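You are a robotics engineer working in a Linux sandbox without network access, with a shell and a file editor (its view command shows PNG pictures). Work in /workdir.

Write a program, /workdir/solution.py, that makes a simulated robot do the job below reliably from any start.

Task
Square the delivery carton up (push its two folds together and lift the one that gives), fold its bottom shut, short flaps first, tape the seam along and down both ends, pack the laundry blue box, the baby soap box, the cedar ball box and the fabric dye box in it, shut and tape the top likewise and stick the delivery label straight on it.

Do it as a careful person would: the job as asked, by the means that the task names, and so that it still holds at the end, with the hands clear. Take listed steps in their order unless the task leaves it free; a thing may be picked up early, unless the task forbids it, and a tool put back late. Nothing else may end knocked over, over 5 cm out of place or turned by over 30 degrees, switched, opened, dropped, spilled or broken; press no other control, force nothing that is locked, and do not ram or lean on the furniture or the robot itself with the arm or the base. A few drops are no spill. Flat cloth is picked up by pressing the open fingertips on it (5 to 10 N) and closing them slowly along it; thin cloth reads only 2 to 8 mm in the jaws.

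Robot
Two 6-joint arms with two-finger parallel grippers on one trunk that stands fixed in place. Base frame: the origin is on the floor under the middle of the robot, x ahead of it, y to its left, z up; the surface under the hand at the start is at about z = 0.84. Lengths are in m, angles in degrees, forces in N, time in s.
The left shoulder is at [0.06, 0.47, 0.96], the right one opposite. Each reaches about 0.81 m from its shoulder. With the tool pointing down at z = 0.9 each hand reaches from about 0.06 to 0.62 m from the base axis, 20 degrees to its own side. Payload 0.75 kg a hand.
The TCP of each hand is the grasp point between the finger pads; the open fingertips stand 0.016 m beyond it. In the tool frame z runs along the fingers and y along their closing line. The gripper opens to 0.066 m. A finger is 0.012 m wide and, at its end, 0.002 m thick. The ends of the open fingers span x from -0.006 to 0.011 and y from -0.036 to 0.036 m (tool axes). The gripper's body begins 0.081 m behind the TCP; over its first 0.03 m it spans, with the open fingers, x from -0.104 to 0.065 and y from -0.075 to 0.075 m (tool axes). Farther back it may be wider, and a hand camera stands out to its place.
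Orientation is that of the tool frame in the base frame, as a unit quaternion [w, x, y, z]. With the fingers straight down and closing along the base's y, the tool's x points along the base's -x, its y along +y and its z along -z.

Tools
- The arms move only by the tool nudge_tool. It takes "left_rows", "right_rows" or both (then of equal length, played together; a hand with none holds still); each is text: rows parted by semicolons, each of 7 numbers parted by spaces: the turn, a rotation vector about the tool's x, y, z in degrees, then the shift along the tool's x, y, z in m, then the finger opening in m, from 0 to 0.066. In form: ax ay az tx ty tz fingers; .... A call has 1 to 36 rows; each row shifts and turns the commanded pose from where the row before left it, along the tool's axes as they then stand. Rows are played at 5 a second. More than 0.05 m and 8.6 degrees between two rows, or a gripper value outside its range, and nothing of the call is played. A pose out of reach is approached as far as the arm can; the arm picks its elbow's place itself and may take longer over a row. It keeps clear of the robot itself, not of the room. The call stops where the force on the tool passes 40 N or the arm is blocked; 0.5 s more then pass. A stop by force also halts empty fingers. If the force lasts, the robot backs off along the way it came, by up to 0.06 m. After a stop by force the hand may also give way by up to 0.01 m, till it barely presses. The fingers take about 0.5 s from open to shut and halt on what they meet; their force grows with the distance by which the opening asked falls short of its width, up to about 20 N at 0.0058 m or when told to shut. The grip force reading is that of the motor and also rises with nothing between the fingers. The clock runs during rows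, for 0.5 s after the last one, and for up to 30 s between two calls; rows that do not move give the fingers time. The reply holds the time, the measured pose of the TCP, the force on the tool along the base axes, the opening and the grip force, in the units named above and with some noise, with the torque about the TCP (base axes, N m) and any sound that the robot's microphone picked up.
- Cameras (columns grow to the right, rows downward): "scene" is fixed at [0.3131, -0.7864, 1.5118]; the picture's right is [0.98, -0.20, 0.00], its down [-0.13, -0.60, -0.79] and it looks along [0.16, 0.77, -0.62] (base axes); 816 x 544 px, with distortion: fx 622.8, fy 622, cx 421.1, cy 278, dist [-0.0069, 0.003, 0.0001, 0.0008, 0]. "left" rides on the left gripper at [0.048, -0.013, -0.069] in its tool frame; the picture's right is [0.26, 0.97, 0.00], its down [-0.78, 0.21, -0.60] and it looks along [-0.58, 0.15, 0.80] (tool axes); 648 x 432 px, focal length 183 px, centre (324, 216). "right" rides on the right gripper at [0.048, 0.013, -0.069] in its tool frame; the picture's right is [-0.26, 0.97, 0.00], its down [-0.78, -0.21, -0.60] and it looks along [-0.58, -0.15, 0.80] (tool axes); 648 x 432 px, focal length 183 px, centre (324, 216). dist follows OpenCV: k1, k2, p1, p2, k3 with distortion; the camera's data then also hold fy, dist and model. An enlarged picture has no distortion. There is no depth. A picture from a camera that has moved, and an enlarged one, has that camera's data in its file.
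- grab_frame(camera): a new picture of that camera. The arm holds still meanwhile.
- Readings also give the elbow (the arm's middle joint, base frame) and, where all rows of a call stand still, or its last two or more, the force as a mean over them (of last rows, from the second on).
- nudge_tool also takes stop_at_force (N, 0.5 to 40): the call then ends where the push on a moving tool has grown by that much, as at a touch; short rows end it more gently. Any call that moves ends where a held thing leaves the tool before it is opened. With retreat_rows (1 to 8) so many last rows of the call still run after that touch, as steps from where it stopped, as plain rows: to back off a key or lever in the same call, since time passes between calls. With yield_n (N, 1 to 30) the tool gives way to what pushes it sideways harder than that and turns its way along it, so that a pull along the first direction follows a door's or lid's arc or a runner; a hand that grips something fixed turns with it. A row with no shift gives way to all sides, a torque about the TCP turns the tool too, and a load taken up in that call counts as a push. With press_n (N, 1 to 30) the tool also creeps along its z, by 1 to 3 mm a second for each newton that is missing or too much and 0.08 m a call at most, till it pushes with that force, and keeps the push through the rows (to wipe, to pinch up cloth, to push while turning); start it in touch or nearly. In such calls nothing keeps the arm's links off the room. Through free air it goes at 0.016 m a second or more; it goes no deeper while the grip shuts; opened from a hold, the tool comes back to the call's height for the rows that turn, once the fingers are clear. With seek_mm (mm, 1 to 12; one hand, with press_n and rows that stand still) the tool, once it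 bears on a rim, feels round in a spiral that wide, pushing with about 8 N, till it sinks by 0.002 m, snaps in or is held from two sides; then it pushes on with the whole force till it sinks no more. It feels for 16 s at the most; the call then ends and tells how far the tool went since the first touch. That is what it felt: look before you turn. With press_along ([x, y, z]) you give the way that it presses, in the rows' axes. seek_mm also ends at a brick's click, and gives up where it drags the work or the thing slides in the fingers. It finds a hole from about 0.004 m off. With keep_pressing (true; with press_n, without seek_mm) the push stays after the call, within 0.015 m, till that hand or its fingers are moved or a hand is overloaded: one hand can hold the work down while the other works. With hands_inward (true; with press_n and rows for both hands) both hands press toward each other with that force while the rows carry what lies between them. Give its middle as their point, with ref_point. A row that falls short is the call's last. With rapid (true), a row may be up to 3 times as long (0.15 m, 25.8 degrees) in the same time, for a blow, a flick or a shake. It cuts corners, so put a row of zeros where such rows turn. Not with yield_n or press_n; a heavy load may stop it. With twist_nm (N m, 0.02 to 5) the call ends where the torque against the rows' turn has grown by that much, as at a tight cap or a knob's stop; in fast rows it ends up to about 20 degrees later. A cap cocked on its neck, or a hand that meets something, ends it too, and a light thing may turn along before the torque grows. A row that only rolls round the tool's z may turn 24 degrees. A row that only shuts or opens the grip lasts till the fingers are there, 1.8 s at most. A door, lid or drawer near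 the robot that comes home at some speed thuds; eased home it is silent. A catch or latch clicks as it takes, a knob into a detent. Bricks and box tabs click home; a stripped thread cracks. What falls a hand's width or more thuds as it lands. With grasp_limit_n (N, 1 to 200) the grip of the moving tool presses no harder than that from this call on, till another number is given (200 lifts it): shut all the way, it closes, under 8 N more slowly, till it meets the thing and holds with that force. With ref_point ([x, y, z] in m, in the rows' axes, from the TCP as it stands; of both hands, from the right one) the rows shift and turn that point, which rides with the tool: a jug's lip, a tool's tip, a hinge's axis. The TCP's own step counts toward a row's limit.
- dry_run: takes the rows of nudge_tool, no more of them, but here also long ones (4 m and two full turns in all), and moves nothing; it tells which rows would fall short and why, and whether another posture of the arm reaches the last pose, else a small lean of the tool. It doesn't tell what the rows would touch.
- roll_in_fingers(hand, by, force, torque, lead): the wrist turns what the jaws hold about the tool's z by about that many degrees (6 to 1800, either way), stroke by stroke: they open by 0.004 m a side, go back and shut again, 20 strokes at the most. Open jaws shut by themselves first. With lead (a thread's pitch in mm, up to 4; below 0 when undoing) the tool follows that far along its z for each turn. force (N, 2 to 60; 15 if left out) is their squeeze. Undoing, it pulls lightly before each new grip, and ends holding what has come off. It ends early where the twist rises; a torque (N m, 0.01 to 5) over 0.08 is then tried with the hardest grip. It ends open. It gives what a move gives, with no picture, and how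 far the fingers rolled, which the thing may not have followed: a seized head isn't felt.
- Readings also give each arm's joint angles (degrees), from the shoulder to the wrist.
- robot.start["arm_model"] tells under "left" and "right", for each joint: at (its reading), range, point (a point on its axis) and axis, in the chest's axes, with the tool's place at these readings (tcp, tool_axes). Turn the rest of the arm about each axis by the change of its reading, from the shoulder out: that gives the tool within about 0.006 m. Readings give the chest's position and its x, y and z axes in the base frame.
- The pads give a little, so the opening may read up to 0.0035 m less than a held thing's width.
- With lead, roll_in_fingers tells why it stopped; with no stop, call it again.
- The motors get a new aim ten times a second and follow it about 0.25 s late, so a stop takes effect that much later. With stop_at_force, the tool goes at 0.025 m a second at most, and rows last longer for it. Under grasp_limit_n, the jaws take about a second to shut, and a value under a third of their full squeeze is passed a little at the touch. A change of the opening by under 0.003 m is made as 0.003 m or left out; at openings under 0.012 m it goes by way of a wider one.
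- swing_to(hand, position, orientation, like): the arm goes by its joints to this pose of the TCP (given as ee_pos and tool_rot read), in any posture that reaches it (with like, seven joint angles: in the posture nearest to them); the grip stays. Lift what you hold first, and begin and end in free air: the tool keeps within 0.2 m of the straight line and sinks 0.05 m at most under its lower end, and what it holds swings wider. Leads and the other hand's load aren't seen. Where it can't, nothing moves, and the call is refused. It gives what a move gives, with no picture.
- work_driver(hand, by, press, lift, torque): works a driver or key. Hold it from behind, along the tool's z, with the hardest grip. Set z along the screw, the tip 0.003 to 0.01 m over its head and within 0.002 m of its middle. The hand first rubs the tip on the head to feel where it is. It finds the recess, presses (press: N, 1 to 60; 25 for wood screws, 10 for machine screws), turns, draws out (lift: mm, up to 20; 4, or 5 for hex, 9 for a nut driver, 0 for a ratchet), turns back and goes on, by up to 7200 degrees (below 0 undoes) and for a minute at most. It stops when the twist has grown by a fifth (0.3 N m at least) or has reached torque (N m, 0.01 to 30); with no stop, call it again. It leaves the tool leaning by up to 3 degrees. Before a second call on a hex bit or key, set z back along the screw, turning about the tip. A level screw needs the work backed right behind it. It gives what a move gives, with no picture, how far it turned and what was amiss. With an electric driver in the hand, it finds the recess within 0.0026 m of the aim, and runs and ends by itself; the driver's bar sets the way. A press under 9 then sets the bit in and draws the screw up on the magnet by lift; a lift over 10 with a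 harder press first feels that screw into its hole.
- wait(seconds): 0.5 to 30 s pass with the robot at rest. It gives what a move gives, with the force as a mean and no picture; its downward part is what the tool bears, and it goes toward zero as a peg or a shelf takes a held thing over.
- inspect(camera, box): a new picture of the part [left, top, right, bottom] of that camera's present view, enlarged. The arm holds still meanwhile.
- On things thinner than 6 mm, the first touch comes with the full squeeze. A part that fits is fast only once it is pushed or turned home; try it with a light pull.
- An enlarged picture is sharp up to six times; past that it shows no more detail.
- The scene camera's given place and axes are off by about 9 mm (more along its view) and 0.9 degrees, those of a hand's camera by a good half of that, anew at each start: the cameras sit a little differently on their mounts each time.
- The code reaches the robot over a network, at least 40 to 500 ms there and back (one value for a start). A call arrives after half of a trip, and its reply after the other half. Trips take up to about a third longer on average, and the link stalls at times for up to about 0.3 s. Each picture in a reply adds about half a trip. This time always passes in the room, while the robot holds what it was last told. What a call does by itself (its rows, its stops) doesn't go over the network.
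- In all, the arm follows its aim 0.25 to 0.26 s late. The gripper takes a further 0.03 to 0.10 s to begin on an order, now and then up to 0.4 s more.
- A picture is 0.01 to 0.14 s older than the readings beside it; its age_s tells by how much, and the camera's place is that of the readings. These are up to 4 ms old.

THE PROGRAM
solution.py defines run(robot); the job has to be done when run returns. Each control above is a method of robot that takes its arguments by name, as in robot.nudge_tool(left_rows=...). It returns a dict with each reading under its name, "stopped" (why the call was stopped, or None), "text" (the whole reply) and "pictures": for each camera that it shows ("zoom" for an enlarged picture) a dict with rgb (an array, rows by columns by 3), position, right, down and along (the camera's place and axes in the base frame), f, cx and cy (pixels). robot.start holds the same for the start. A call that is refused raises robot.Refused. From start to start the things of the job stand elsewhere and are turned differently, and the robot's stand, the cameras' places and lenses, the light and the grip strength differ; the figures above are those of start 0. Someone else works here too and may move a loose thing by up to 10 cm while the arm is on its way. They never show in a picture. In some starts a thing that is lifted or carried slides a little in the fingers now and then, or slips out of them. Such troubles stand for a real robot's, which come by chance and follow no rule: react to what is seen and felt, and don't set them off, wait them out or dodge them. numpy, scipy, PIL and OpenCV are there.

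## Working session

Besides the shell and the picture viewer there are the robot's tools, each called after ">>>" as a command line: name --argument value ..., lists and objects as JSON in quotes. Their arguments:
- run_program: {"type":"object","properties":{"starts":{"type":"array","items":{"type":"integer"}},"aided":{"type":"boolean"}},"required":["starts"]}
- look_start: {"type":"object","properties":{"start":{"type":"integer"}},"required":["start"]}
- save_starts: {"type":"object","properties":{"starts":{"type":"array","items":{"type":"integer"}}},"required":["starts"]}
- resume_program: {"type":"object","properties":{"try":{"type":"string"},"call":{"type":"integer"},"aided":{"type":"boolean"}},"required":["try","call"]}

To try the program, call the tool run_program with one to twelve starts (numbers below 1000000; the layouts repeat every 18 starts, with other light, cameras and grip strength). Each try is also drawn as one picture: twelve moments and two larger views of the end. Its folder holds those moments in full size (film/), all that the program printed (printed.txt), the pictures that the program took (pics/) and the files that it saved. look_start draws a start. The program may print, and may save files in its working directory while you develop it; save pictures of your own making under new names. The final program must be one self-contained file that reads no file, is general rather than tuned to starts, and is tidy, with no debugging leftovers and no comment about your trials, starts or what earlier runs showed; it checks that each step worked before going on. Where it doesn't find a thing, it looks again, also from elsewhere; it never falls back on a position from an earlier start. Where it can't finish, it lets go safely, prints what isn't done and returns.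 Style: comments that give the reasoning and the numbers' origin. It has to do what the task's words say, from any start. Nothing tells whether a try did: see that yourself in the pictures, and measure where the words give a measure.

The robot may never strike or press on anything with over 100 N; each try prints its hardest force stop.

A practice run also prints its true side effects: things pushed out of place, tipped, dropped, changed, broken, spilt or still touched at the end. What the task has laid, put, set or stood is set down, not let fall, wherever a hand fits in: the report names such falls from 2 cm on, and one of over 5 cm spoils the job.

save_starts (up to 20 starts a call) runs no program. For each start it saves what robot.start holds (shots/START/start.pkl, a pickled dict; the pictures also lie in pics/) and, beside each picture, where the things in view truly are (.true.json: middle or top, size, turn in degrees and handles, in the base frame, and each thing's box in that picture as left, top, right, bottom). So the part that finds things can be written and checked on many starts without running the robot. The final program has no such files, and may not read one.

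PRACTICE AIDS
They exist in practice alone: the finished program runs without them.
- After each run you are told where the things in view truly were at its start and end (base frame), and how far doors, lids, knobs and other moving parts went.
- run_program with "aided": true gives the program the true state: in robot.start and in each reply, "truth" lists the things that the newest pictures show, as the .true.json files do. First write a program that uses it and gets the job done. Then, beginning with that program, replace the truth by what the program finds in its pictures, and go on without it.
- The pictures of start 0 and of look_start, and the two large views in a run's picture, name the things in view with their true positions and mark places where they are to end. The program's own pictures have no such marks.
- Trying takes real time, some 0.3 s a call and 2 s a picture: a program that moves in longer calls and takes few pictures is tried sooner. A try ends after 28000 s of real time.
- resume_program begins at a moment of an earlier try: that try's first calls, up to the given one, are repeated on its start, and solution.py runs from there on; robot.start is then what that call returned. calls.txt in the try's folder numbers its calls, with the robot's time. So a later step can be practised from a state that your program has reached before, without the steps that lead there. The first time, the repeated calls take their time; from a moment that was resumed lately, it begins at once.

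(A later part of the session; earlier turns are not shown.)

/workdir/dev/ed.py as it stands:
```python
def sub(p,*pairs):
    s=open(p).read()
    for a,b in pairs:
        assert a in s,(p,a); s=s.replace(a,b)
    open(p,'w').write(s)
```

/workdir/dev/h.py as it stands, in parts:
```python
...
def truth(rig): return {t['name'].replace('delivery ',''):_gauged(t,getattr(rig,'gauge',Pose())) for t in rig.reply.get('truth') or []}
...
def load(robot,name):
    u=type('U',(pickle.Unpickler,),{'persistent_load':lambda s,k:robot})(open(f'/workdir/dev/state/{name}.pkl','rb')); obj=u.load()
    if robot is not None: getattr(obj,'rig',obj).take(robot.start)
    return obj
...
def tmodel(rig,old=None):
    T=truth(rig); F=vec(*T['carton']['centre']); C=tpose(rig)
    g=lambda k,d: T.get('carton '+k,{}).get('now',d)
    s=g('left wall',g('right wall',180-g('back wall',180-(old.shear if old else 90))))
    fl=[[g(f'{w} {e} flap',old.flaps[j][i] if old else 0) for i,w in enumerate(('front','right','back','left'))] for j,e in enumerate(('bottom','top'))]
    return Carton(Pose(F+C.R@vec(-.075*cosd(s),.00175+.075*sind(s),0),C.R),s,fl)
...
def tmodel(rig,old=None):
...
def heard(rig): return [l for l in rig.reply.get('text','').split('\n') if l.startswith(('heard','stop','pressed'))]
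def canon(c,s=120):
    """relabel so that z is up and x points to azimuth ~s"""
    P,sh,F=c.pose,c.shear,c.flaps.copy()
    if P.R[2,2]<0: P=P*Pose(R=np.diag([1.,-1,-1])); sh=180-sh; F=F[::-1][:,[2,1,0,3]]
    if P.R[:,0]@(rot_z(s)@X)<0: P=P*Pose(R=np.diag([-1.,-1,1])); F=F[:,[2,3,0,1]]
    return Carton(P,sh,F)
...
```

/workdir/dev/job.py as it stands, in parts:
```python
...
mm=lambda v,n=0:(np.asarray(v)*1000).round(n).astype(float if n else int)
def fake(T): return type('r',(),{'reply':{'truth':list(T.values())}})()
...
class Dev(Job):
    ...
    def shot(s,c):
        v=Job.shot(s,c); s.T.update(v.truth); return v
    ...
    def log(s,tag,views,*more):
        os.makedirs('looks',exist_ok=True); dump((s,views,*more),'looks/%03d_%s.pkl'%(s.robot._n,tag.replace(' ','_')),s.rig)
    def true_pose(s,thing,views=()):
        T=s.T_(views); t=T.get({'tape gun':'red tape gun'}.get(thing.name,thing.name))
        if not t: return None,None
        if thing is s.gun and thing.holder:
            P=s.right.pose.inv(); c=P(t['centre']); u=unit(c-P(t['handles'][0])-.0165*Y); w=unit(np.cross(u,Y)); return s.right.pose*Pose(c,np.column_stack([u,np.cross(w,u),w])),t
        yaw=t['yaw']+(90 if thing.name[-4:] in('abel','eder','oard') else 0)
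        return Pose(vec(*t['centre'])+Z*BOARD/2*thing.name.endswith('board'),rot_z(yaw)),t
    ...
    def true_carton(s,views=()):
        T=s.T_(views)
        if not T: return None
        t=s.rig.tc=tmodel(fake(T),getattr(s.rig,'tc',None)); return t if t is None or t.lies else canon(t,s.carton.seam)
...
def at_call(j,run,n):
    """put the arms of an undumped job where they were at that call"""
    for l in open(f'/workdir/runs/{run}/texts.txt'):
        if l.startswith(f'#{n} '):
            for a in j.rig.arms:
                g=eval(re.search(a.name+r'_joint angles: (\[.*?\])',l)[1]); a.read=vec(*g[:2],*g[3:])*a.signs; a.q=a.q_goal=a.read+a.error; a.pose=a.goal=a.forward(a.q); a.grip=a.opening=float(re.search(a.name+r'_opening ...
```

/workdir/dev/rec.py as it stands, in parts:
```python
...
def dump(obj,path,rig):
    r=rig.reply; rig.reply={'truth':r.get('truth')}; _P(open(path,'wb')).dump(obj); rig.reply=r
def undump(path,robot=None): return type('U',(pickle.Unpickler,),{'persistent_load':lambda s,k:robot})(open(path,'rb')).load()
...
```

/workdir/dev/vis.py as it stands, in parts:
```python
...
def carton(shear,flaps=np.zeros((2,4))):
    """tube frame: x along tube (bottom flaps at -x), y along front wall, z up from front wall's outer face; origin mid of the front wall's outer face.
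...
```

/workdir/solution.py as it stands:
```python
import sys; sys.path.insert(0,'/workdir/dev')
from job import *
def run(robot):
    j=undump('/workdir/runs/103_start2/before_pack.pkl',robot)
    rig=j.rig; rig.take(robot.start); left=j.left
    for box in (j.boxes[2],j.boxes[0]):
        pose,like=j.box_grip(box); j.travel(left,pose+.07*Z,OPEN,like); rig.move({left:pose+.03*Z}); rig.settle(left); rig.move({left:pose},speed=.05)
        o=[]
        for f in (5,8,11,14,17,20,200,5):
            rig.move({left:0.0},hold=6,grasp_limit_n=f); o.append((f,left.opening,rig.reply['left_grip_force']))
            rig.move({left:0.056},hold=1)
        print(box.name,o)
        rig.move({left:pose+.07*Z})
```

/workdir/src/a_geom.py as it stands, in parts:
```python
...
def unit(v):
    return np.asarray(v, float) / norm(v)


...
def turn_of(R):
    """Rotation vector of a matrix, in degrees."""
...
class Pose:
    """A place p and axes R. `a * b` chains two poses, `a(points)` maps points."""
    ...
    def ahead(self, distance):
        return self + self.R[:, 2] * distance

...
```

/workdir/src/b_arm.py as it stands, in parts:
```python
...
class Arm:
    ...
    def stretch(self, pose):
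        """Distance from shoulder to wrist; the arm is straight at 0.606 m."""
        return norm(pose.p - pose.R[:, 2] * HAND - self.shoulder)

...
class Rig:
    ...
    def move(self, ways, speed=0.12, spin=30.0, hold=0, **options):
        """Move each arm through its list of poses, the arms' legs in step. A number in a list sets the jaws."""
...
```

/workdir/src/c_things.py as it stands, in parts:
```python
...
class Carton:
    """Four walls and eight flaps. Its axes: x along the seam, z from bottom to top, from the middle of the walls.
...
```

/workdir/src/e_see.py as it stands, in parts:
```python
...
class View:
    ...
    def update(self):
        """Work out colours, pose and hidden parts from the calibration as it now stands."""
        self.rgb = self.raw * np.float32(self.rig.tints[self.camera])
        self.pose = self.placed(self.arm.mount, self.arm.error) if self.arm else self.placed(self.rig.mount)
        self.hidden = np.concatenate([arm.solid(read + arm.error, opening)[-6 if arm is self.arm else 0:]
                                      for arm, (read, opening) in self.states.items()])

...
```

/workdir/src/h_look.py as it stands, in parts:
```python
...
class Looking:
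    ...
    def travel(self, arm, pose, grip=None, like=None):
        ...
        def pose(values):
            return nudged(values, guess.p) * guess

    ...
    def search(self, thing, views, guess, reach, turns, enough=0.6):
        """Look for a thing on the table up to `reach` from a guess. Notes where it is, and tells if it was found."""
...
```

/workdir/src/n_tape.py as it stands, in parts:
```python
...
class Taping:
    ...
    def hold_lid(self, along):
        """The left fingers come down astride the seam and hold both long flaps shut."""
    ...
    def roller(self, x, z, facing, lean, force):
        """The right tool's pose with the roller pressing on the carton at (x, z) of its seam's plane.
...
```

```bash
cd /workdir; cat dev/job.py dev/drv.py dev/tapes.py dev/show.py dev/sum.py dev/p.sh dev/rec.py; nproc; free -g
```

```text
"""dev: the real Job, with every look compared with the truth and logged"""
from rec import *
import builtins
_print=builtins.print
def _p(*a,**k):
    with open('log.txt','a') as f: _print(re.sub(r' +',' ',' '.join(map(str,a))).replace('[ ','['),file=f)
mm=lambda v,n=0:(np.asarray(v)*1000).round(n).astype(float if n else int)
def fake(T): return type('r',(),{'reply':{'truth':list(T.values())}})()
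STEPS='survey open stand short crease long gun tape lay turn spread pack short2 top gun2 tape2 home label'.split()
class Dev(Job):
    real=True; table_slant=-.65; cheat=False; verbose=False
    def __init__(s,robot):
        Job.__init__(s,robot); s.T={}
    def refusals(s,robot): return open('log.txt').read().count('refused') if os.path.exists('log.txt') else 0
    def T_(s,views=()):
        T={}
        for v in views: T.update(v.truth)
        T.update(truth(s.rig)); return T
    def shot(s,c):
        v=Job.shot(s,c); s.T.update(v.truth); return v
    def step_survey(s): s.survey()
    def find_flat_carton(s):
        V=Job.find_flat_carton(s)
        if s.T:
            t=tmodel(fake(s.T)); G=place_of(s.carton)*place_of(t).inv(); p=place_of(t).p; R=rot_z(heading(G.R[:,0]))
            s.rig.gauge=G=Pose(G(p)*(1,1,0)+p*Z-R@p,R)
            for v in V: v.truth={k:h._gauged(t,G) for k,t in v.truth.items()}
            print('gauge',mm(G(p)-p),round(heading(R[:,0]),1),[a.error.round(1).tolist() for a in s.rig.arms])
        s.log('cal',V); return V
    def log(s,tag,views,*more):
        os.makedirs('looks',exist_ok=True); dump((s,views,*more),'looks/%03d_%s.pkl'%(s.robot._n,tag.replace(' ','_')),s.rig)
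    def true_pose(s,thing,views=()):
        T=s.T_(views); t=T.get({'tape gun':'red tape gun'}.get(thing.name,thing.name))
        if not t: return None,None
        if thing is s.gun and thing.holder:
            P=s.right.pose.inv(); c=P(t['centre']); u=unit(c-P(t['handles'][0])-.0165*Y); w=unit(np.cross(u,Y)); return s.right.pose*Pose(c,np.column_stack([u,np.cross(w,u),w])),t
        yaw=t['yaw']+(90 if thing.name[-4:] in('abel','eder','oard') else 0)
        return Pose(vec(*t['centre'])+Z*BOARD/2*thing.name.endswith('board'),rot_z(yaw)),t
    def seen(s,thing,views,pose,agreement):
        P,t=s.true_pose(thing,views); o=[pose.p]
        if P and thing is s.gun and thing.holder:
            I=s.right.pose.inv(); piv=lambda p:'%.1f'%math.degrees(math.asin((I*p).R[2,0])); s.true_in_hand=I*P
            o=['roller err',mm(I(pose(ROLLER))-I(P(ROLLER))),'piv',piv(pose),'true',piv(P),mm((I*P).p)]
        elif P: o=['err',mm(pose.p-P.p,1),'yaw %.1f'%wrap(heading(pose.R[:,0])-heading(P.R[:,0]),180)]+(['tilt',t['tilt']] if t['tilt'] else [])
        print(f'[{s.robot._n}] see',thing.name.split()[-1 if thing.name[-1]!='x' else 0],'held'*bool(thing.holder),'%.2f'%agreement,*o)
        s.log(thing.name+'_held'*bool(thing.holder),views,thing,pose,P)
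    def see_held(s,thing,*cams):
        s.true_in_hand=None; ok=Job.see_held(s,thing,*cams)
        if s.cheat and thing is s.gun and s.true_in_hand: thing.in_hand=s.true_in_hand
        return ok
    def true_carton(s,views=()):
        T=s.T_(views)
        if not T: return None
        t=s.rig.tc=tmodel(fake(T),getattr(s.rig,'tc',None)); return t if t is None or t.lies else canon(t,s.carton.seam)
    def seen_carton(s,views,c,agreement):
        t=s.true_carton(views); d=lambda a:str(np.round(a).astype(int)).replace('  ',' ')
        print(f'[{s.robot._n}] see carton %.2f'%agreement,mm(c.pose.p),'s %.0f sh %.0f'%(c.seam,c.shear),d(c.flaps[1]),*(['err',mm(c.pose.p-t.pose.p,1),'%.1f %.1f'%(wrap(c.seam-t.seam),c.shear-t.shear),d(c.flaps[1]-t.flaps[1])] if t else []))
        s.log('carton',views,s.carton,c,t)
    def note(s,tag):
        t=s.true_carton() if s.verbose else None
        if t: print('  ',tag,f'n={s.robot._n}','dC',mm(t.pose.p-s.carton.pose.p),'ds %.0f sh %.0f'%(wrap(t.seam-s.carton.seam),t.shear),t.flaps[1].round().astype(int),*['%s%s op%.0f'%(a.name[0],mm(a.pose.p-a.goal.p),a.opening*1000) for a in s.rig.arms],*heard(s.rig))
    def look(s,tag):
        if not s.verbose or not s.T: return
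        c=s.true_carton(); R=s.right; P,_=s.true_pose(s.gun); P=P or R.pose*s.gun.in_hand; Ci=s.carton.pose.inv()
        print('  ',*mm((tag[0],tag[1]-LID)),'dC',mm((Ci*c.pose).p),'ro',mm(c.pose.inv()(P(ROLLER))-LID*Z),'miss',mm(Ci.R@tag[3]),'st',mm(Ci.R@s.steer),'piv%.0f'%math.degrees(math.asin((R.pose.inv()*P).R[2,0])),*[x[7:] for x in heard(s.rig)])
    def tl(s,tag):
        t=truth(s.rig).get('label'); Ci=s.carton.pose.inv()
        if s.verbose: print('  ',tag,t and (mm(Ci(t['centre'])-LID*Z),'yaw %.0f'%wrap(t['yaw']-90-s.carton.seam,180),t['tilt']),'tips',*[mm(Ci(a.pose.ahead(TIP).p)-LID*Z) for a in s.rig.arms],*heard(s.rig))
def go(robot,first='survey',last='label',src=None,**kw):
    """src: run folder whose state before step `first` is taken up"""
    import traceback; builtins.print=_p
    if src: j=undump(f'/workdir/runs/{src}/before_{first}.pkl',robot); j.rig.take(robot.start)
    else: j=Dev(robot)
    vars(j).update(kw); t=time.time()
    for name in STEPS[STEPS.index(first):STEPS.index(last)+1]:
        dump(j,f'before_{name}.pkl',j.rig); print(f'== {name} call {robot._n} t={time.time()-t:.0f} made {robot._n-1-j.refusals(robot)}')
        try: getattr(j,'step_'+name.rstrip('2'))()
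        except Trouble as e: print('TROUBLE',e,'call',robot._n); print(traceback.format_exc(limit=-4)); _print('TROUBLE',name,e); return j
    if name!='label': dump(j,f'before_{STEPS[STEPS.index(name)+1]}.pkl',j.rig)
    print('== end call',robot._n,'made',robot._n-1-j.refusals(robot)); return j
def at_call(j,run,n):
    """put the arms of an undumped job where they were at that call"""
    for l in open(f'/workdir/runs/{run}/texts.txt'):
        if l.startswith(f'#{n} '):
            for a in j.rig.arms:
                g=eval(re.search(a.name+r'_joint angles: (\[.*?\])',l)[1]); a.read=vec(*g[:2],*g[3:])*a.signs; a.q=a.q_goal=a.read+a.error; a.pose=a.goal=a.forward(a.q); a.grip=a.opening=float(re.search(a.name+r'_opening: ([\d.]+)',l)[1])
"""python3 dev/drv.py STEP [LAST] [RUN] [k=v...]: writes solution.py that resumes before STEP of the newest run that has it; prints the resume arguments"""
import sys,glob,os,re
A=[a for a in sys.argv[1:] if '=' not in a]; kw=''.join(', '+a for a in sys.argv[1:] if '=' in a)
step=A[0]; last=next((a for a in A[1:] if not a[0].isdigit()),'label'); run=next((a for a in A[1:] if a[0].isdigit()),'')
src=''
if step!='survey':
    d=os.path.dirname(sorted(glob.glob(f'/workdir/runs/{run}*/before_{step}.pkl'))[-1]); src=os.path.basename(d)
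    txt=open(d+('/log.txt' if os.path.exists(d+'/log.txt') else '/printed.txt')).read(); m=re.search(rf'== {step} call (\d+)',txt) or re.search(r'== end call (\d+)',txt); ref=txt[:m.start()].count('refused')
    base=re.search(r'#base (\d+)',open(d+'/solution.py').read()); n=int(m[1])-1-ref+(int(base[1]) if base else 0)
    print(f'resume try={src} call={n}')
else: n=0
open('/workdir/solution.py','w').write(f"import sys; sys.path.insert(0,'/workdir/dev')  #base {n}\nfrom job import *\ndef run(robot): go(robot,{step!r},{last!r},src={src!r}{kw})\n")
"""python3 dev/tapes.py RUN...: rectified lid + end walls from the looks after taping"""
from job import *
def strip(v,c,k=2):
    s=np.arange(-END-.07,END+.07,.001); y=np.arange(-.078,.078,.001)
    x=np.clip(s,-END,END); z=LID-np.abs(s-x); P=c.pose(np.stack(np.broadcast_arrays(x[None],-y[:,None],z[None]),-1))
    N=np.where(s<-END,-1,np.where(s>END,1,0)); n=np.stack([N,0*N,N==0],-1)@c.pose.R.T
    ok=((v.pose.p-P)*n[None]).sum(-1)>0.02
    return (np.clip(v.sample(v.pixels(P)),0,255)*ok[...,None]).astype(np.uint8)
if __name__=='__main__':
    I=[];T=[]
    for a in sys.argv[1:]:
      for d in sorted(glob.glob(f'/workdir/runs/{a}*')):
        L=open(d+'/log.txt').read()
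        for step in ('turn','label'):
            m=re.search(rf'\[(\d+)\] see carton.*\n== {step}',L)
            if m:
                j,V,_,c,t=undump(glob.glob(f'{d}/looks/{int(m[1]):03d}_carton.pkl')[0])[:5]
                for v in V[:3]: I.append(strip(v,c)); T.append(f'{d[-7:]} {step} {v.camera}')
    rows=[np.hstack([cv2.putText(np.ascontiguousarray(i),t,(2,12),0,.45,(0,255,255)) for i,t in zip(I[k:k+3],T[k:k+3])]) for k in range(0,len(I),3)]
    cv2.imwrite('/tmp/m.png',np.vstack(rows)[...,::-1])
"""python3 show.py [-t] file-glob... : overlays of logged looks (-t: at the true pose)"""
from job import *
def overlay(path,true=False,w=400):
    j,V,thing,pose,P=undump(path)[:5]; pose=P if true and P else pose
    B=pose.blocks() if isinstance(pose,Carton) else pose(thing.shape); thing=next((t for t in (j.carton,j.gun,j.label,j.feeder,*j.boards,*j.boxes) if t.name==thing.name))
    return [(draw(v,[Outline(v,B,j.things(thing,True),.005).match(thing.colours,4)],crop=B,scale=w),os.path.basename(path)[:14]+' '+v.camera) for v in V]
if __name__=='__main__':
    A=[a for a in sys.argv[1:] if a[0]!='-']; o=[x for a in A for f in sorted(glob.glob('/workdir/runs/'+a+'*')) for x in overlay(f,'-t' in sys.argv)]
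    sheet([i for i,_ in o],4,400,tags=[t for _,t in o])
"""python3 dev/sum.py RUN...: the odd lines of the logs"""
import sys,glob,re
import numpy as np
for a in sys.argv[1:]:
  for d in sorted(glob.glob(f'/workdir/runs/{a}*')):
    L=open(d+'/log.txt').read().split('\n'); step=''; o=[]; steps=[]
    for l in L:
        if l.startswith('=='): step=l.split()[1]; steps.append(step); continue
        nums=lambda s:[abs(float(x)) for x in re.findall(r'-?\d+\.?\d*',s)]
        odd=l.startswith('TROUBLE') or l.startswith('!')
        if ' see ' in l:
            ag=float(re.search(r' (\d\.\d\d)',l)[1]); m=re.search(r'err \[(.*?)\]',l)
            odd=ag<.5 or m and max(nums(m[1]))>(9 if 'gun held' in l else 12 if 'board' in l or 'feeder' in l else 3.5)
            if 'carton' in l and m: odd=odd or max(nums(l[m.end():])[:2])>2.5 or max(nums(l[m.end():])[2:])>6
        if odd: o.append(f'  {step}: {l[:140]}')
    print(d.split('/')[-1],'->',steps[-1]); print('\n'.join(o))
#!/bin/bash
# prints a run's log (default: the newest), filtered by an optional pattern
d=$(ls -d /workdir/runs/$1*/ | tail -1); grep -E "${2:-.}" $d/log.txt | cut -c1-150
"""dev: keeps the raw pictures with the views so that they can be pickled small"""
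from h import *
import e_see,io
_init=View.__init__
def _i(s,picture,rig,camera): _init(s,picture,rig,camera); s.png=cv2.imencode('.png',picture['rgb'])[1]; s.truth=dict(truth(rig)); s.camera=camera
View.__init__=_i
def _get(s):
    d=dict(vars(s)); d['gain']=np.float32(s.rig.tints[s.camera]); del d['raw'],d['rgb']; return d
def _set(s,d):
    vars(s).update(d); s.raw=cv2.GaussianBlur(cv2.imdecode(s.png,1).astype(np.float32),(0,0),.7); s.rgb=(s.raw*(s.gain if s.gain.max()>.1 else 1)).astype(np.float32)
View.__getstate__=_get; View.__setstate__=_set
def dump(obj,path,rig):
    r=rig.reply; rig.reply={'truth':r.get('truth')}; _P(open(path,'wb')).dump(obj); rig.reply=r
def undump(path,robot=None): return type('U',(pickle.Unpickler,),{'persistent_load':lambda s,k:robot})(open(path,'rb')).load()
import h; _P=h._P
_take=Rig.take
def _t(s,reply):
    if reply.get('text') and hasattr(s.robot,'_n'):
        x=reply['text']; open('texts.txt','a').write(f'#{s.robot._n} '+' | '.join(l for l in x.split('\n') if not re.match(r'(left|right)_(tool_rot|torque|elbow|grip)|chest',l))[:1500]+'\n')
    return _take(s,reply)
Rig.take=_t
2
               total        used        free      shared  buff/cache   available
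Mem:               3           0           3           0           0           3
Swap:              0           0           0
```

```bash
cd /workdir; cat dev/tx.py; for d in runs/103*; do echo $d; grep -E "^== (tape|lay|tape2|home) " $d/log.txt | tr '\n' ' '; echo; grep -E "heard" $d/texts.txt | sed -E 's/^(#[0-9]+).*heard:? ?([^|]*).*/\1 \2/' | tr '\n' ';' | cut -c1-900; echo; done; grep -m2 heard runs/103_start0/texts.txt | cut -c1-900
```

```text
"""python3 dev/tx.py RUN first last [left|right]: the replies in short"""
import sys,glob,re
d=sorted(glob.glob(f'/workdir/runs/{sys.argv[1]}*'))[-1]; a,b=map(int,sys.argv[2:4]); side=sys.argv[4:] or ['left','right']
C={int(l.split()[0]):l.split()[-1] for l in open(d+'/calls.txt') if l[0].isdigit()}
T={l.split()[1]:l.split()[0]+l.split()[-1][:2] for l in open(d+'/calls.txt') if l[0].isdigit()}
base=re.search(r'#base (\d+)',open(d+'/solution.py').read()); base=int(base[1]) if base else 0
for l in open(d+'/texts.txt'):
    n=int(l.split()[0][1:])
    if a<=n<=b:
        P=l.strip().split(' | '); o=[]
        for p in P[1:]:
            m=re.match(r'(left|right)_(ee_pos|opening|joint angles|contact_force|mean force): (.*)',p)
            if m:
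                if m[1] in side and (m[2] in('ee_pos','opening') or len(side)==1 and m[2]!='mean force'): o.append(re.sub(r'[\[\],]','',m[3]) if m[2]!='joint angles' else ' '.join('%.0f'%x for x in eval(m[3])))
            elif 'joints allow' not in p and 'picture' not in p: o.append(p[:130])
        print(n,P[0].split()[-1],T.get(P[0].split()[-1],''),' | '.join(o))
runs/103_start0
== tape call 185 t=201 == lay call 230 t=263 
#196 rip;#199 rip;#200 rip;#205 rip;#207 rip;#208 rip;#213 rip, rip;#214 rip;#215 rip;#220 rip;#226 rip;#229 snap;

runs/103_start14
== tape call 184 t=211 == lay call 232 t=271 
#201 rip;#209 snap, rip;#211 rip;#212 rip;#215 rip, rip;#216 rip;#217 rip;#222 rip;#226 rip;#227 rip;#231 snap;

runs/103_start2
== tape call 182 t=241 == lay call 223 t=312 == tape2 call 473 t=625 == home call 516 t=697 
#196 rip;#199 rip;#204 rip;#206 rip;#207 rip;#209 rip;#210 rip;#211 rip;#212 rip;#216 rip;#217 rip;#218 rip;#222 snap;#366 thud ;#485 rip;#486 rip;#487 rip;#492 rip;#494 rip;#495 rip;#501 rip;#502 rip;#503 rip, rip;#508 rip;#510 rip;#515 snap;

runs/103_start3
== tape call 186 t=236 == lay call 228 t=303 == tape2 call 490 t=601 == home call 541 t=667 
#197 rip;#200 rip;#201 rip;#206 rip;#208 rip;#209 rip;#213 rip;#214 rip, rip;#215 rip;#221 rip;#222 rip;#223 rip;#227 snap;#506 rip;#511 rip;#515 rip;#517 rip;#518 rip;#524 rip;#525 rip, rip;#526 rip;#531 rip;#535 rip;#536 rip;#540 snap;

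runs/103_start4
== tape call 195 t=222 == lay call 242 t=287 
#210 rip;#221 snap, rip;#222 rip;#223 rip;#229 rip;#230 rip, rip;#231 rip;#235 rip;#236 rip;#237 rip;#241 snap;

runs/103_start5
== tape call 192 t=228 == lay call 229 t=283 
#202 rip;#203 rip;#204 rip;#210 rip;#212 rip;#213 rip;#216 rip;#217 rip, rip;#218 rip;#222 rip;#223 rip;#224 rip;#228 snap;

#196 t: 320.9 | left_ee_pos: [0.3255, -0.0851, 1.0364] | left_contact_force: [-0.6, 2.1, 23.5] | left_opening: 0.0384 | left_joint angles: [67.3, 24.3, 0.0, 71.7, -13.7, 40.3, 13.1] | right_ee_pos: [0.595, -0.398, 1.0699] | right_contact_force: [17.5, -8.0, -9.0] | right_opening: 0.0118 | right_joint angles: [-5.2, 12.2, 0.0, 112.9, 127.9, 49.7, 102.1] | right joints allow a turn about the tool's z of: [70.0, -280.0] | heard: rip
#199 t: 323.7 | left_ee_pos: [0.3254, -0.085, 1.0364] | left_contact_force: [-1.4, 0.3, 23.6] | left_opening: 0.0384 | left_joint angles: [67.3, 24.3, 0.0, 71.7, -13.7, 40.3, 13.1] | right_ee_pos: [0.5942, -0.3965, 1.0786] | right_contact_force: [2.2, -5.2, -14.0] | right_opening: 0.0118 | right_joint angles: [-5.1, 11.1, 0.0, 112.5, 126.7, 48.7, 103.1] | right joints allow a turn about the tool's z of: [70.0, -280.0] | heard: rip
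```

```bash
cd /workdir; dev/p.sh 103_start14 'see carton|==' | tail -12;  dev/p.sh 103_start4 'see carton|==' | tail -12; python3 dev/drv.py tape tape 103_start14 verbose=True
```

```text
== tape call 184 t=211
== lay call 232 t=271
[252] see carton 0.88 [390 -185 966] s 123 sh 93 [91 90 90 90] err [0.2 -0.1 -0.1] -0.3 0.2 [1 0 -1 0]
== turn call 252 t=300
[281] see carton 0.75 [383 -172 892] s 133 sh 90 [2 5 -1 1] err [3. -1.4 -0.3] -0.0 2.0 [1 3 -1 -1]
== spread call 281 t=330
[295] see carton 0.76 [380 -174 892] s 133 sh 89 [-39 3 -35 1] err [1.4 -0.5 -0.7] 0.2 1.4 [0 2 -1 0]
== pack call 295 t=346
[416] see carton 0.83 [380 -173 892] s 133 sh 88 [-38 1 -34 2] err [1.3 -0.1 -0.9] 0.4 0.8 [1 0 0 0]
== short2 call 416 t=450
[431] see carton 0.87 [378 -173 891] s 133 sh 88 [-39 66 -34 65] err [-0.2 0.4 -0.9] 0.1 0.4 [0 1 0 -2]
== top call 431 t=471
[107] see carton 0.85 [434 -170 966] s 117 sh 91 [1 0 0 2] err [0.8 0.7 0. ] 0.2 -0.4 [1 0 0 2]
== short call 107 t=124
[121] see carton 0.82 [432 -170 966] s 119 sh 91 [1 69 -1 65] err [0.8 0.6 -0.2] -0.2 -0.5 [1 2 -1 -1]
== crease call 121 t=143
[138] see carton 0.77 [437 -174 966] s 118 sh 93 [2 90 -1 81] err [2. 0.2 -0.1] 0.9 0.6 [2 1 -1 -2]
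== long call 138 t=173
[159] see carton 0.82 [447 -177 966] s 126 sh 90 [55 90 52 86] err [1.2 1. -0.3] 0.2 0.1 [2 0 -1 -1]
== gun call 159 t=195
== tape call 195 t=222
== lay call 242 t=287
[263] see carton 0.86 [449 -177 966] s 126 sh 90 [89 90 89 90] err [1.8 0.9 -0.3] 0.0 0.1 [-2 0 -1 0]
== turn call 263 t=313
resume try=103_start14 call=183
```

>>> resume_program --try "103_start14" --call 183 --aided true

```text
start 14: the program ran to its end; ended at 366 s after 48 calls; force stops 0; side effects: pc gun is still touched; picture: runs/107_start14/film.png
truly, at the start (base frame, m): laundry blue box middle [0.485, 0.143, 0.869], turned -91.0 degrees; delivery carton inside top [0.45, -0.165, 0.918], turned -90.0 degrees; baby soap box middle [0.483, 0.033, 0.868], turned -91.0 degrees; cedar ball box middle [0.4, 0.145, 0.87], turned -91.0 degrees; fabric dye box middle [0.398, 0.035, 0.867], turned -91.0 degrees; delivery label middle [0.609, 0.086, 0.926], turned -91.0 degrees; delivery carton left bottom flap middle [0.41, -0.13, 0.848], turned to 0.0 degrees (shut 90.0, open 0.0); delivery carton front bottom flap middle [0.406, -0.165, 0.842], turned to 0.0 degrees (shut 90.0, open 0.0); delivery carton left wall middle [0.495, -0.13, 0.848], turned to 2.0 degrees (shut 90.0, open 0.0); delivery carton back bottom flap middle [0.406, -0.315, 0.851], turned to 0.0 degrees (shut 90.0, open 0.0); delivery carton right bottom flap middle [0.41, -0.35, 0.844], turned to -0.0 degrees (shut 90.0, open 0.0); delivery carton back wall middle [0.495, -0.315, 0.851], turned to 178.0 degrees (shut 90.0, open 0.0); delivery carton left top flap middle [0.58, -0.13, 0.848], turned to 0.0 degrees (shut 90.0, open 0.0); delivery carton front top flap middle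 [0.584, -0.165, 0.842], turned to 0.0 degrees (shut 90.0, open 0.0); delivery carton right wall middle [0.495, -0.35, 0.844], turned to 2.0 degrees (shut 90.0, open 0.0); delivery carton back top flap middle [0.584, -0.315, 0.851], turned to 0.0 degrees (shut 90.0, open 0.0)
truly, at the end (base frame, m): delivery carton middle [0.458, -0.147, 0.966], turned 123.0 degrees; laundry blue box middle [0.485, 0.143, 0.869], turned -91.0 degrees; delivery carton inside top [0.394, -0.19, 1.011], turned 123.0 degrees; baby soap box middle [0.483, 0.033, 0.868], turned -91.0 degrees; cedar ball box middle [0.4, 0.145, 0.87], turned -91.0 degrees; delivery label middle [0.609, 0.086, 0.926], turned -91.0 degrees; red tape gun middle [0.177, 0.03, 1.162], turned -61.0 degrees; delivery carton right bottom flap middle [0.351, -0.126, 1.013], turned to 90.0 degrees (shut 90.0, open 0.0); delivery carton right wall middle [0.331, -0.094, 0.966], turned to 87.7 degrees (shut 90.0, open 0.0); delivery carton front bottom flap middle [0.427, -0.168, 1.017], turned to 90.3 degrees (shut 90.0, open 0.0); delivery carton back bottom flap middle [0.359, -0.206, 1.017], turned to 90.2 degrees (shut 90.0, open 0.0); delivery carton back wall middle [0.327, -0.227, 0.966], turned to 92.3 degrees (shut 90.0, open 0.0); delivery carton left bottom flap middle [0.435, -0.248, 1.013], turned to 90.5 degrees (shut 90.0, open 0.0); delivery carton front top flap middle [0.459, -0.147, 0.878], turned to -1.0 degrees (shut 90.0, open 0.0); goods board middle [0.529, 0.088, 0.845], turned -91.0 degrees; delivery carton back top flap middle [0.328, -0.227, 0.878], turned to 0.9 degrees (shut 90.0, open 0.0)
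truly, parts that move: delivery carton left bottom flap turns from 90 (shut) to 0 (open) degrees: 0 at the start, -0.3 to 155.2 on the way, 90.5 at the end; delivery carton front bottom flap turns from 90 (shut) to 0 (open) degrees: 0 at the start, -0.1 to 90.4 on the way, 90.3 at the end; delivery carton left wall turns from 90 (shut) to 0 (open) degrees: 2 at the start, 2 to 132.5 on the way, 87.7 at the end; delivery carton back bottom flap turns from 90 (shut) to 0 (open) degrees: 0 at the start, 0 to 90.4 on the way, 90.2 at the end; delivery carton right bottom flap turns from 90 (shut) to 0 (open) degrees: -0 at the start, -0 to 150.2 on the way, 90 at the end; delivery carton back wall turns from 90 (shut) to 0 (open) degrees: 178 at the start, 47.5 to 178 on the way, 92.3 at the end; delivery carton left top flap turns from 90 (shut) to 0 (open) degrees: 0 at the start, 0 to 1 on the way, 0.9 at the end; delivery carton front top flap turns from 90 (shut) to 0 (open) degrees: 0 at the start, -2.5 to 1.7 on the way, -1 at the end
```

```bash
cd /workdir; dev/p.sh 107; python3 dev/tx.py 107 8 27 right
```

```text
== tape call 1 t=0 made 0
refused right [36. -10. 70. 0. 121. 36.] [-14. 9. 101. 108. 48. 111.] it found no way there; nothing moved
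[13] see gun held 0.36 roller err [-7 -5 -2] piv 0.0 true 0.8 [-69 19 -52]
 -124 -51 dC [6 4 2] ro [-147 -3 -65] miss [1 -1 4] st [1 0 3] piv0
 -124 -51 dC [6 4 2] ro [-146 -4 -63] miss [0 -1 3] st [0 -1 5] piv1
 -124 -51 dC [6 4 2] ro [-147 -6 -64] miss [0 0 2] st [1 -1 6] piv1
 -114 -51 dC [8 5 3] ro [-127 -6 -47] miss [0 -1 -9] st [1 -2 0] piv1
 -114 -51 dC [8 5 3] ro [-127 -6 -53] miss [0 1 -5] st [1 -2 -4] piv1
 -114 -51 dC [8 5 3] ro [-127 -8 -54] miss [0 1 -2] st [1 -1 -5] piv1
 -114 -30 dC [8 5 3] ro [-127 -7 -37] miss [0 0 1] st [1 -1 -5] piv1
 -114 -9 dC [7 4 3] ro [-127 -7 -12] miss [0 1 0] st [1 0 -5] piv1
 -108 5 dC [7 4 3] ro [-124 -7 7] miss [2 -1 5] st [1 -1 4] piv0
 -108 5 dC [6 4 2] ro [-117 -8 12] miss [-2 -1 1] st [-1 -1 5] piv1
 -106 0 dC [1 0 0] ro [-103 -1 12] miss [0 1 -8] st [-1 -1 -1] piv0 rip
 -106 0 dC [1 0 0] ro [-107 -2 12] miss [4 2 -3] st [2 1 -3] piv0
 -70 0 dC [1 0 0] ro [-78 -1 12] miss [6 2 -1] st [6 2 -4] piv-0 rip
 -30 0 dC [1 0 0] ro [-34 0 12] miss [0 0 0] st [6 2 -4] piv0 rip
 15 0 dC [1 0 0] ro [14 0 13] miss [-3 0 0] st [5 2 -4] piv0 rip, rip
 60 0 dC [1 0 0] ro [61 -2 13] miss [-4 1 0] st [2 3 -4] piv0 rip
 100 0 dC [5 3 2] ro [94 -5 13] miss [-2 -1 -1] st [0 2 -5] piv0 rip
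 114 5 dC [1 0 0] ro [117 0 17] miss [-3 -1 5] st [-2 -1 4] piv0
 118 3 dC [1 0 0] ro [127 -2 11] miss [0 2 4] st [-2 1 7] piv-0
 120 -8 dC [1 0 0] ro [132 2 -5] miss [1 -2 1] st [-1 -1 7] piv-0
 114 -12 dC [-1 -2 0] ro [123 -3 5] miss [-3 0 -9] st [-3 -1 1] piv0 rip
 114 -12 dC [-1 -2 0] ro [122 -2 7] miss [-3 2 -12] st [-6 1 -7] piv-0
 114 -12 dC [-2 -2 0] ro [121 -1 6] miss [0 2 -11] st [-6 2 -15] piv-0
 114 -12 dC [-2 -2 0] ro [121 -1 6] miss [0 1 -11] st [-6 2 -20] piv-0
 114 -30 dC [-3 -1 0] ro [122 1 6] miss [0 -1 -22] st [-6 1 -20] piv-1
 114 -51 dC [-5 -3 0] ro [125 2 -63] miss [0 -3 19] st [-6 0 -7] piv-1 rip
 122 -51 dC [-5 -3 0] ro [139 -3 -60] miss [4 0 13] st [-3 0 2] piv-0
[47] see gun held 0.59 roller err [-1 -2 1] piv -0.2 true -0.9 [-69 17 -52]
 0 -52 dC [-5 -3 0] ro [164 68 83] miss [0 0 0] st [-3 0 2] piv-1 snap
== end call 49 made 47
8 309.9 190sw 0.276 -0.3109 1.217 | -6.4 -6.8 -16.3 | 0.0116 | 36 -10 0 70 0 119 38
10 311.6 191sw 0.3773 -0.2365 1.1687 | 4.6 1.1 1.2 | 0.0116 | 16 -2 0 82 43 90 69
11 314.1 193gr 0.6093 -0.4708 1.14 | 0.5 -0.4 0.4 | 0.0116 | -14 8 0 101 108 45 113
12 taken  
13 taken  
14 316.8 195nu 0.5944 -0.4467 1.0561 | 1.7 -0.1 1.2 | 0.0116 | -11 13 0 113 123 50 99
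15 317.6 196nu 0.5942 -0.4462 1.0559 | 3.6 -1.6 -10.0 | 0.0116 | -11 13 0 113 123 50 99
16 318.3 197nu 0.5948 -0.446 1.0575 | -0.1 -1.0 -13.0 | 0.0116 | -11 12 0 113 123 50 99
17 319.5 198nu 0.5858 -0.4333 1.0589 | 15.5 -6.9 -9.0 | 0.0116 | -10 10 0 116 125 49 102
18 320.3 199nu 0.5861 -0.4335 1.0548 | 2.4 -3.0 2.2 | 0.0116 | -10 11 0 116 126 49 100
19 321.1 200nu 0.5866 -0.4335 1.0518 | 3.0 -3.0 2.9 | 0.0116 | -9 11 0 116 126 50 100
20 322.2 201nu 0.5865 -0.4329 1.0695 | 1.8 -2.5 -13.1 | 0.0116 | -9 9 0 115 124 48 104
21 323.4 202nu 0.588 -0.4322 1.092 | 1.6 0.2 -13.1 | 0.0116 | -9 7 0 112 120 45 109
22 325.6 203nu 0.5702 -0.4025 1.171 | 2.6 -1.6 -11.2 | 0.0116 | -5 -2 0 109 111 36 100
23 329.1 204nu 0.4444 -0.1888 1.2349 | 11.3 7.0 -0.6 | 0.0116 | 41 -15 0 111 62 -14 89
24 329.9 205nu 0.444 -0.1887 1.2349 | 11.8 6.8 -0.9 | 0.0116 | 42 -15 0 111 62 -14 89
25 330.7 206nu 0.4432 -0.1873 1.2394 | -4.5 -2.5 -7.8 | 0.0116 | 42 -15 0 110 66 -14 86
26 331.8 207nu 0.442 -0.1868 1.2345 | 3.4 1.0 6.2 | 0.0116 | 42 -15 0 112 58 -16 95 | heard: rip
27 332.6 208nu 0.4414 -0.187 1.2332 | 4.4 2.6 9.3 | 0.0116 | 42 -15 0 112 54 -16 97
```

```bash
cd /workdir; cat > /tmp/a.py <<'E'
import sys; sys.path.insert(0,'/workdir/dev')
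from job import *
for run,step in [('103_start14','tape'),('103_start4','tape'),('103_start0','tape'),('103_start2','tape'),('103_start3','tape'),('103_start5','tape'),('103_start2','tape2'),('103_start3','tape2')]:
    j=undump(f'/workdir/runs/{run}/before_{step}.pkl'); n0=int(re.search(rf'== {step} call (\d+)',open(f'/workdir/runs/{run}/log.txt').read())[1])
    o=[]
    for n in range(n0+1,n0+18,2):
        try: at_call(j,run,n)
        except Exception as e: continue
        o.append(' '.join('%d'%x for x in mm(j.carton.pose.inv()(j.left.pose.ahead(TIP).p)-LID*Z)))
    print(run,step,'st %.3f'%j.left.stretch(j.left.pose),' | '.join(o))
E
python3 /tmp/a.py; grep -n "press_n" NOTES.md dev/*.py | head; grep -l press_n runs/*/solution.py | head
```

```text
103_start14 tape st 0.525 128 -1 228 | 72 0 69 | 72 -1 69 | 69 0 4 | 69 0 5 | 70 0 5 | 70 0 6 | 70 0 6
103_start4 tape st 0.526 162 36 230 | 69 2 7 | 69 2 7 | 70 4 7 | 70 4 7 | 70 3 6 | 70 5 6 | 70 5 6
103_start0 tape st 0.524 72 0 69 | 71 -1 6 | 71 -1 6 | 71 -1 5 | 71 -1 6 | 71 -1 6 | 71 -1 6 | 71 0 6
103_start2 tape st 0.514 72 -1 70 | 71 1 65 | 68 3 5 | 69 4 6 | 70 4 5 | 69 4 5 | 70 4 5 | 70 4 6
103_start3 tape st 0.521 72 0 71 | 72 0 7 | 71 0 7 | 72 0 6 | 72 0 6 | 72 0 6 | 72 0 6 | 71 0 7
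103_start5 tape st 0.522 71 0 71 | 71 -2 6 | 71 -2 5 | 71 -2 5 | 71 -2 5 | 71 -2 6 | 71 -2 6 | 71 -2 6
103_start2 tape2 st 0.498 73 0 69 | 73 1 5 | 73 1 5 | 72 0 5 | 72 0 5 | 72 0 5 | 72 0 5 | 72 0 5
103_start3 tape2 st 0.467 72 -1 69 | 72 0 66 | 71 0 6 | 71 0 6 | 71 1 7 | 71 1 6 | 71 1 6 | 71 1 6
dev/lib.py:141:    r=b.go(**{h:(None,)},hold=rows-1,press_n=n,press_along=[float(v) for v in R.T@unit(d)],**kw)
```

```bash
cd /workdir; cat dev/h.py | cut -c1-260 | sed -n 1,152p | grep -nE "^def |^class " ; sed -n '/^def truth/,/^def canon/p' dev/h.py | cut -c1-240 | head -70
```

```text
5:def _gauged(t,G):
12:def truth(rig): return {t['name'].replace('delivery ',''):_gauged(t,getattr(rig,'gauge',Pose())) for t in rig.reply.get('truth') or []}
13:def show(rig,tag,*arms):
16:def tcarton(rig,tag=''):
22:def tthing(rig,name,tag=''):
24:def pic(rig,cam='scene'): return rig.take(rig.robot.grab_frame(camera=cam))['pictures'][cam]
25:def zoomat(rig,P,half=80,cam='scene',ref=None):
30:class _P(pickle.Pickler):
32:def save(obj,name,rig=None):
35:def load(robot,name):
39:def loadpic(path):
42:def rig0(robot):
47:def tgun(rig,tag=''):
51:def gun_in_tool(rig):
54:def gun_at(p,saz,lam):
57:def tpose(rig):
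62:def tshow(rig,tag=''):
69:def tmodel(rig,old=None):
78:def room(c=None,gun=True): return np.concatenate([ROOM0]+([GUN0] if gun else [])+([c.blocks()] if c else []))
80:def tmodel(rig,old=None):
95:def tpose(rig): return tmodel(rig).pose
96:def tshow(rig,tag=''):
99:def flap_point(c,i,end,ang,r,along=0):
102:def best_aim(arm,stages,azs,dips,rolls,opening=0,top=4,smax=.585):
114:def heard(rig): return [l for l in rig.reply.get('text','').split('\n') if l.startswith(('heard','stop','pressed'))]
115:def canon(c,s=120):
121:def cshow(rig,tag=''):
124:def shot_truth(s):
130:def draw(view,lines=(),blocks=None,scale=1,gain=1,crop=None,pad=25):
146:def sheet(ims,cols,w=None,path='/tmp/m.png',tags=None):
def truth(rig): return {t['name'].replace('delivery ',''):_gauged(t,getattr(rig,'gauge',Pose())) for t in rig.reply.get('truth') or []}
def show(rig,tag,*arms):
    for a in arms or rig.arms:
        print(f'{tag} n={rig.robot._n} {a.name[0]} p={a.pose.p} err={((a.pose.p-a.goal.p)*1000).round(1)} F={a.force.round(0)} op={a.opening}'.replace('  ',' '))
def tcarton(rig,tag=''):
    T=truth(rig); o=[]
    for k,t in T.items():
        if k.startswith('carton') and 'now' in t: o.append(''.join(w[0] for w in k.split()[1:])+'=%.0f'%t['now'])
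    c=T.get('carton'); i=T.get('carton inside')
    print(tag,'carton',c and (c['centre'],c['yaw'],c['tilt']),'in',i and (i['top'],i['yaw']),' '.join(sorted(o)))
def tthing(rig,name,tag=''):
    t=truth(rig).get(name); print(tag,name,t and [t.get(k) for k in('centre','yaw','tilt','handles','size')])
def pic(rig,cam='scene'): return rig.take(rig.robot.grab_frame(camera=cam))['pictures'][cam]
def zoomat(rig,P,half=80,cam='scene',ref=None):
    ref=ref or rig.scene_pic; d=np.asarray(P)-ref['position']; z=d@ref['along']
    u,v=ref['cx']+ref['f']*(d@ref['right'])/z,ref['cy']+ref['f']*(d@ref['down'])/z; H,W=ref['rgb'].shape[:2]
    u=np.clip(u,half*1.5,W-half*1.5); v=np.clip(v,half,H-half)
    return rig.take(rig.robot.inspect(camera=cam,box=[int(u-half*1.5),int(v-half),int(u+half*1.5),int(v+half)]))['pictures']['zoom']
class _P(pickle.Pickler):
    def persistent_id(s,o): return 'robot' if type(o).__name__=='Robot' else None
def save(obj,name,rig=None):
    rig=rig or getattr(obj,'rig',obj)
    _P(open(f'/workdir/dev/state/{name}.pkl','wb')).dump(obj); print('saved',name,os.path.basename(os.getcwd()),'call',rig.robot._n)
def load(robot,name):
    u=type('U',(pickle.Unpickler,),{'persistent_load':lambda s,k:robot})(open(f'/workdir/dev/state/{name}.pkl','rb')); obj=u.load()
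    if robot is not None: getattr(obj,'rig',obj).take(robot.start)
    return obj
def loadpic(path):
    d=json.load(open(path.replace('.png','.json'))); d={k:(np.array(v) if isinstance(v,list) else v) for k,v in d.items()}
    d['rgb']=cv2.imread(path)[:,:,::-1].copy(); return d
def rig0(robot):
    rig=Rig(robot); rig.scene_pic=robot.start['pictures']['scene']
    rig.left.error=vec(1.61,-.87,.7,-5.06,.1,.64); rig.right.error=vec(.57,-.93,1.17,-.99,-1.71,-1.75); rig.take(robot.start)
    for a in rig.arms: rig.adopt(a)
    return rig
def tgun(rig,tag=''):
    t=truth(rig).get('red tape gun')
    if not t: print(tag,'gun unseen'); return
    a=rig.right; P=a.pose.inv(); print(tag,'gun',t['centre'],t['yaw'],t['tilt'],'in tool: c',(P(t['centre'])*1000).round(),'h',(P(t['handles'][0])*1000).round(),'op',a.opening)
def gun_in_tool(rig):
    t=truth(rig)['red tape gun']; P=rig.right.pose.inv(); c=P(t['centre']); h=P(t['handles'][0])
    u=unit(c-h-.0165*Y); w=unit(np.cross(u,Y)); return Pose(c,np.column_stack([u,np.cross(w,u),w]))
def gun_at(p,saz,lam):
    s=rot_z(saz)@X; u=-cosd(lam)*Z-sind(lam)*s; v=-cosd(lam)*s+sind(lam)*Z; R=np.column_stack([u,v,np.cross(u,v)])
    return Pose(np.asarray(p)-R@ROLLER,R)
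def tpose(rig):
    """carton frame from truth: x toward left wall, y toward back wall, z toward top; origin = middle of the walls when square"""
    T=truth(rig); F=vec(*T['carton']['centre']); I=vec(*T['carton inside']['top'])
    h=-unit(next(vec(*t['axis']) for k,t in T.items() if k.endswith('wall') and 'axis' in t))
    w=unit((I-F)-h*(h@(I-F))); return Pose(F+w*.0768,np.column_stack([np.cross(w,h),w,h]))
def tshow(rig,tag=''):
    T=truth(rig); o=[]
    for k,t in T.items():
        if k.startswith('carton') and 'now' in t: o.append(''.join(w[0] for w in k.split()[1:])+'=%.0f'%t['now'])
    try: C=tpose(rig); s=f'C={C.p} seam={heading(C.R[:,0]):.0f} h={C.R[:,2].round(2)}'
    except Exception as e: s='?'
    print(tag,f'n={rig.robot._n}',s,' '.join(sorted(o)))
def tmodel(rig,old=None):
    T=truth(rig); F=vec(*T['carton']['centre']); C=tpose(rig)
    g=lambda k,d: T.get('carton '+k,{}).get('now',d)
    s=g('left wall',g('right wall',180-g('back wall',180-(old.shear if old else 90))))
    fl=[[g(f'{w} {e} flap',old.flaps[j][i] if old else 0) for i,w in enumerate(('front','right','back','left'))] for j,e in enumerate(('bottom','top'))]
    return Carton(Pose(F+C.R@vec(-.075*cosd(s),.00175+.075*sind(s),0),C.R),s,fl)
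ROOM0=np.array([span((.29,1.1),(-.9,.9),(.7,.84)),span((-.3,.2),(-.7,.7),(.7,.833)),span((.316,.656),(.029,.249),(.84,.851)),span((.33,.467),(.043,.23),(.84,.889)),
   span((.51,.652),(.082,.202),(.84,.926)),block((.75,-.2,.96),(.02,.5,.34),rot_y(35)),span((.31,.65),(-.575,-.415),(.84,.851))])
GUN0=np.array([span((.31,.62),(-.54,-.40),(.85,.91))])
def room(c=None,gun=True): return np.concatenate([ROOM0]+([GUN0] if gun else [])+([c.blocks()] if c else []))
WN=('front','right','back','left')
def tmodel(rig,old=None):
    T=truth(rig); old=old or getattr(rig,'tc',None)
```

```bash
cd /workdir; sed -n 80,94p dev/h.py | cut -c1-300; cat >> dev/rec.py <<'E'
_take2=Rig.take
def _t2(s,reply):
    r=_take2(s,reply)
    if reply.get('text') and hasattr(s.robot,'_n'):
        j=getattr(s,'job',None); c=j and j.carton
        row=dict(n=s.robot._n,t=reply.get('t'),truth=truth(s),heard=heard(s),stop=reply.get('stopped'),arms=[(a.pose.p,a.pose.R,a.goal and a.goal.p,a.goal and a.goal.R,a.opening,a.force,a.q) for a in s.arms],
                 carton=c and (c.pose.p,c.pose.R,c.shear,c.flaps.copy()),gun=j and j.gun.holder and (j.gun.in_hand.p,j.gun.in_hand.R))
        pickle.dump(row,open('trace.pkl','ab'))
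    return r
Rig.take=_t2
E
python3 - <<'E'
import sys; sys.path.insert(0,'/workdir/dev')
from ed import sub
sub('/workdir/dev/job.py',("    vars(j).update(kw); t=time.time()","    vars(j).update(kw); t=time.time(); j.rig.job=j"))
E
cat > dev/tr.py <<'E'
"""python3 dev/tr.py RUN a b: per call the true carton against the believed one, the tips and the roller"""
from job import *
def rows(run):
    f=open(sorted(glob.glob(f'/workdir/runs/{run}*/trace.pkl'))[-1],'rb'); o=[]
    while True:
        try: o.append(pickle.load(f))
        except EOFError: return o
def S(v): return ' '.join('%d'%x for x in np.round(v))
if __name__=='__main__':
    a,b=map(int,sys.argv[2:4]); old=None
    for r in rows(sys.argv[1]):
        if not r['carton']: continue
        B=Carton(Pose(*r['carton'][:2]),*r['carton'][2:]); t=old=tmodel(fake(r['truth']),old) or old
        if not a<=r['n']<=b: continue
        if not t.lies: t=canon(t,B.seam)
        d=B.pose.inv()*t.pose; L,R=[Pose(x[0],x[1]) for x in r['arms']]; Ti=t.pose.inv()
        o=[r['n'],'dC',S(d.p*1000),'/',' '.join('%.1f'%x for x in turn_of(d.R)),'sh%.0f'%t.shear,S(t.flaps[1]),'| L',S((Ti(L.ahead(TIP).p)-LID*Z)*1000)]
        g=r['truth'].get('red tape gun')
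        if r['gun'] and g:
            P=R.inv(); c=P(g['centre']); u=unit(c-P(g['handles'][0])-.0165*Y); w=unit(np.cross(u,Y)); G=R*Pose(c,np.column_stack([u,np.cross(w,u),w]))
            I=Pose(*r['gun']); goal=Pose(*r['arms'][1][2:4]); ax=Ti.R@G.R[:,2]
            o+=['| ro',S((Ti(G(ROLLER))-LID*Z)*1000),'ax',S(np.degrees(ax[::2])*np.sign(ax[1])),'defl',S(Ti.R@((R*I)(ROLLER)-(goal*I)(ROLLER))*1000)]
        else: o+=['| R',S((Ti(R.ahead(TIP).p)-LID*Z)*1000),'op',S([x[4]*1000 for x in r['arms']])]
        print(*o,*[h[7:] for h in r['heard']])
E
cat > /tmp/exp1.py <<'E'
import sys; sys.path.insert(0,'/workdir/dev')  #base 183
from job import *
def exp(s):
    rig,right,left,carton=s.rig,s.right,s.left,s.carton
    s.hold_lid(0.072)
    s.steer=np.zeros(3)
    s.travel(right, s.roller(-END - 0.05, LID + 0.01, -90, -48, 0), like=vec(0, 0, 90, 90, 60, 110))
    s.shot('scene')
    def ro():
        return s.true_carton().pose.inv()(s.true_pose(s.gun)[0](ROLLER))-LID*Z
    off=np.zeros(3)
    def go(x,y,z,F=0,fix=1):
        nonlocal off
        for k in range(fix):
            rig.move({right:s.roller(-END+x,LID+z,-90,-55,F)+carton.pose.R@(off+y*Y)},speed=.04)
            if fix>1 and k<fix-1: off+=.7*(vec(0,y,z)-ro())*(0,1,1)
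        return any('rip' in h for h in heard(rig))
    go(-.008,0,-.047,0,4); print('A',s.robot._n)
    for d in np.arange(-.002,.02,.0015):
        if go(d,0,-.047): break
    print('depth',d,s.robot._n)
    go(-.006,0,-.047); go(-.006,.016,-.028,0,3); go(d+.003,.016,-.028)
    for y in np.arange(.0145,-.004,-.0015):
        if go(d+.003,y,-.028): break
    print('lateral',y,s.robot._n)
    go(-.006,0,-.028,0,3); go(d+.003,0,-.028)
    for z in np.arange(-.026,-.006,.002):
        if go(d+.003,0,z): break
    print('z',z,s.robot._n)
    for z in (-.02,-.03,-.04,-.05,-.06,-.07): go(d+.003,0,z)
    go(-.02,0,-.03); s.shot('scene')
Dev.step_tape=exp
def run(robot): go(robot,'tape','tape',src='103_start14',verbose=True)
E
cp /tmp/exp1.py solution.py
```

```text
def tmodel(rig,old=None):
    T=truth(rig); old=old or getattr(rig,'tc',None)
    g=lambda k,d: T.get('carton '+k,{}).get('now',d)
    s=g('left wall',g('right wall',180-g('back wall',180-(old.shear if old else 90))))
    fl=[[g(f'{w} {e} flap',old.flaps[j][i] if old else 0) for i,w in enumerate(WN)] for j,e in enumerate(('bottom','top'))]
    c=Carton(Pose(),s,fl); M=c.blocks().mean(1); A=[];B=[];U=[];V=[]; W=list(c.walls())
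    for i,w in enumerate(WN):
        for j,n in enumerate((f'carton {w} wall' if i else 'carton',f'carton {w} bottom flap',f'carton {w} top flap')):
            if n in T:
                A.append(M[3*i+j]); B.append(T[n]['centre'])
                if 'axis' in T[n]: U.append(-Z if j==0 else W[i][1]*(-1 if j==1 else 1)); V.append(T[n]['axis'])
    if len(A)<2: return old
    A,B=np.array(A),np.array(B); H=(B-B.mean(0)).T@(A-A.mean(0))+np.array(V).T@np.array(U)*.002
    u,_,vt=np.linalg.svd(H); Rr=u@np.diag([1,1,np.linalg.det(u@vt)])@vt
    c.pose=Pose(B.mean(0)-Rr@A.mean(0),Rr); c.res=np.abs(c.pose(A)-B).max(); rig.tc=c; return c
```

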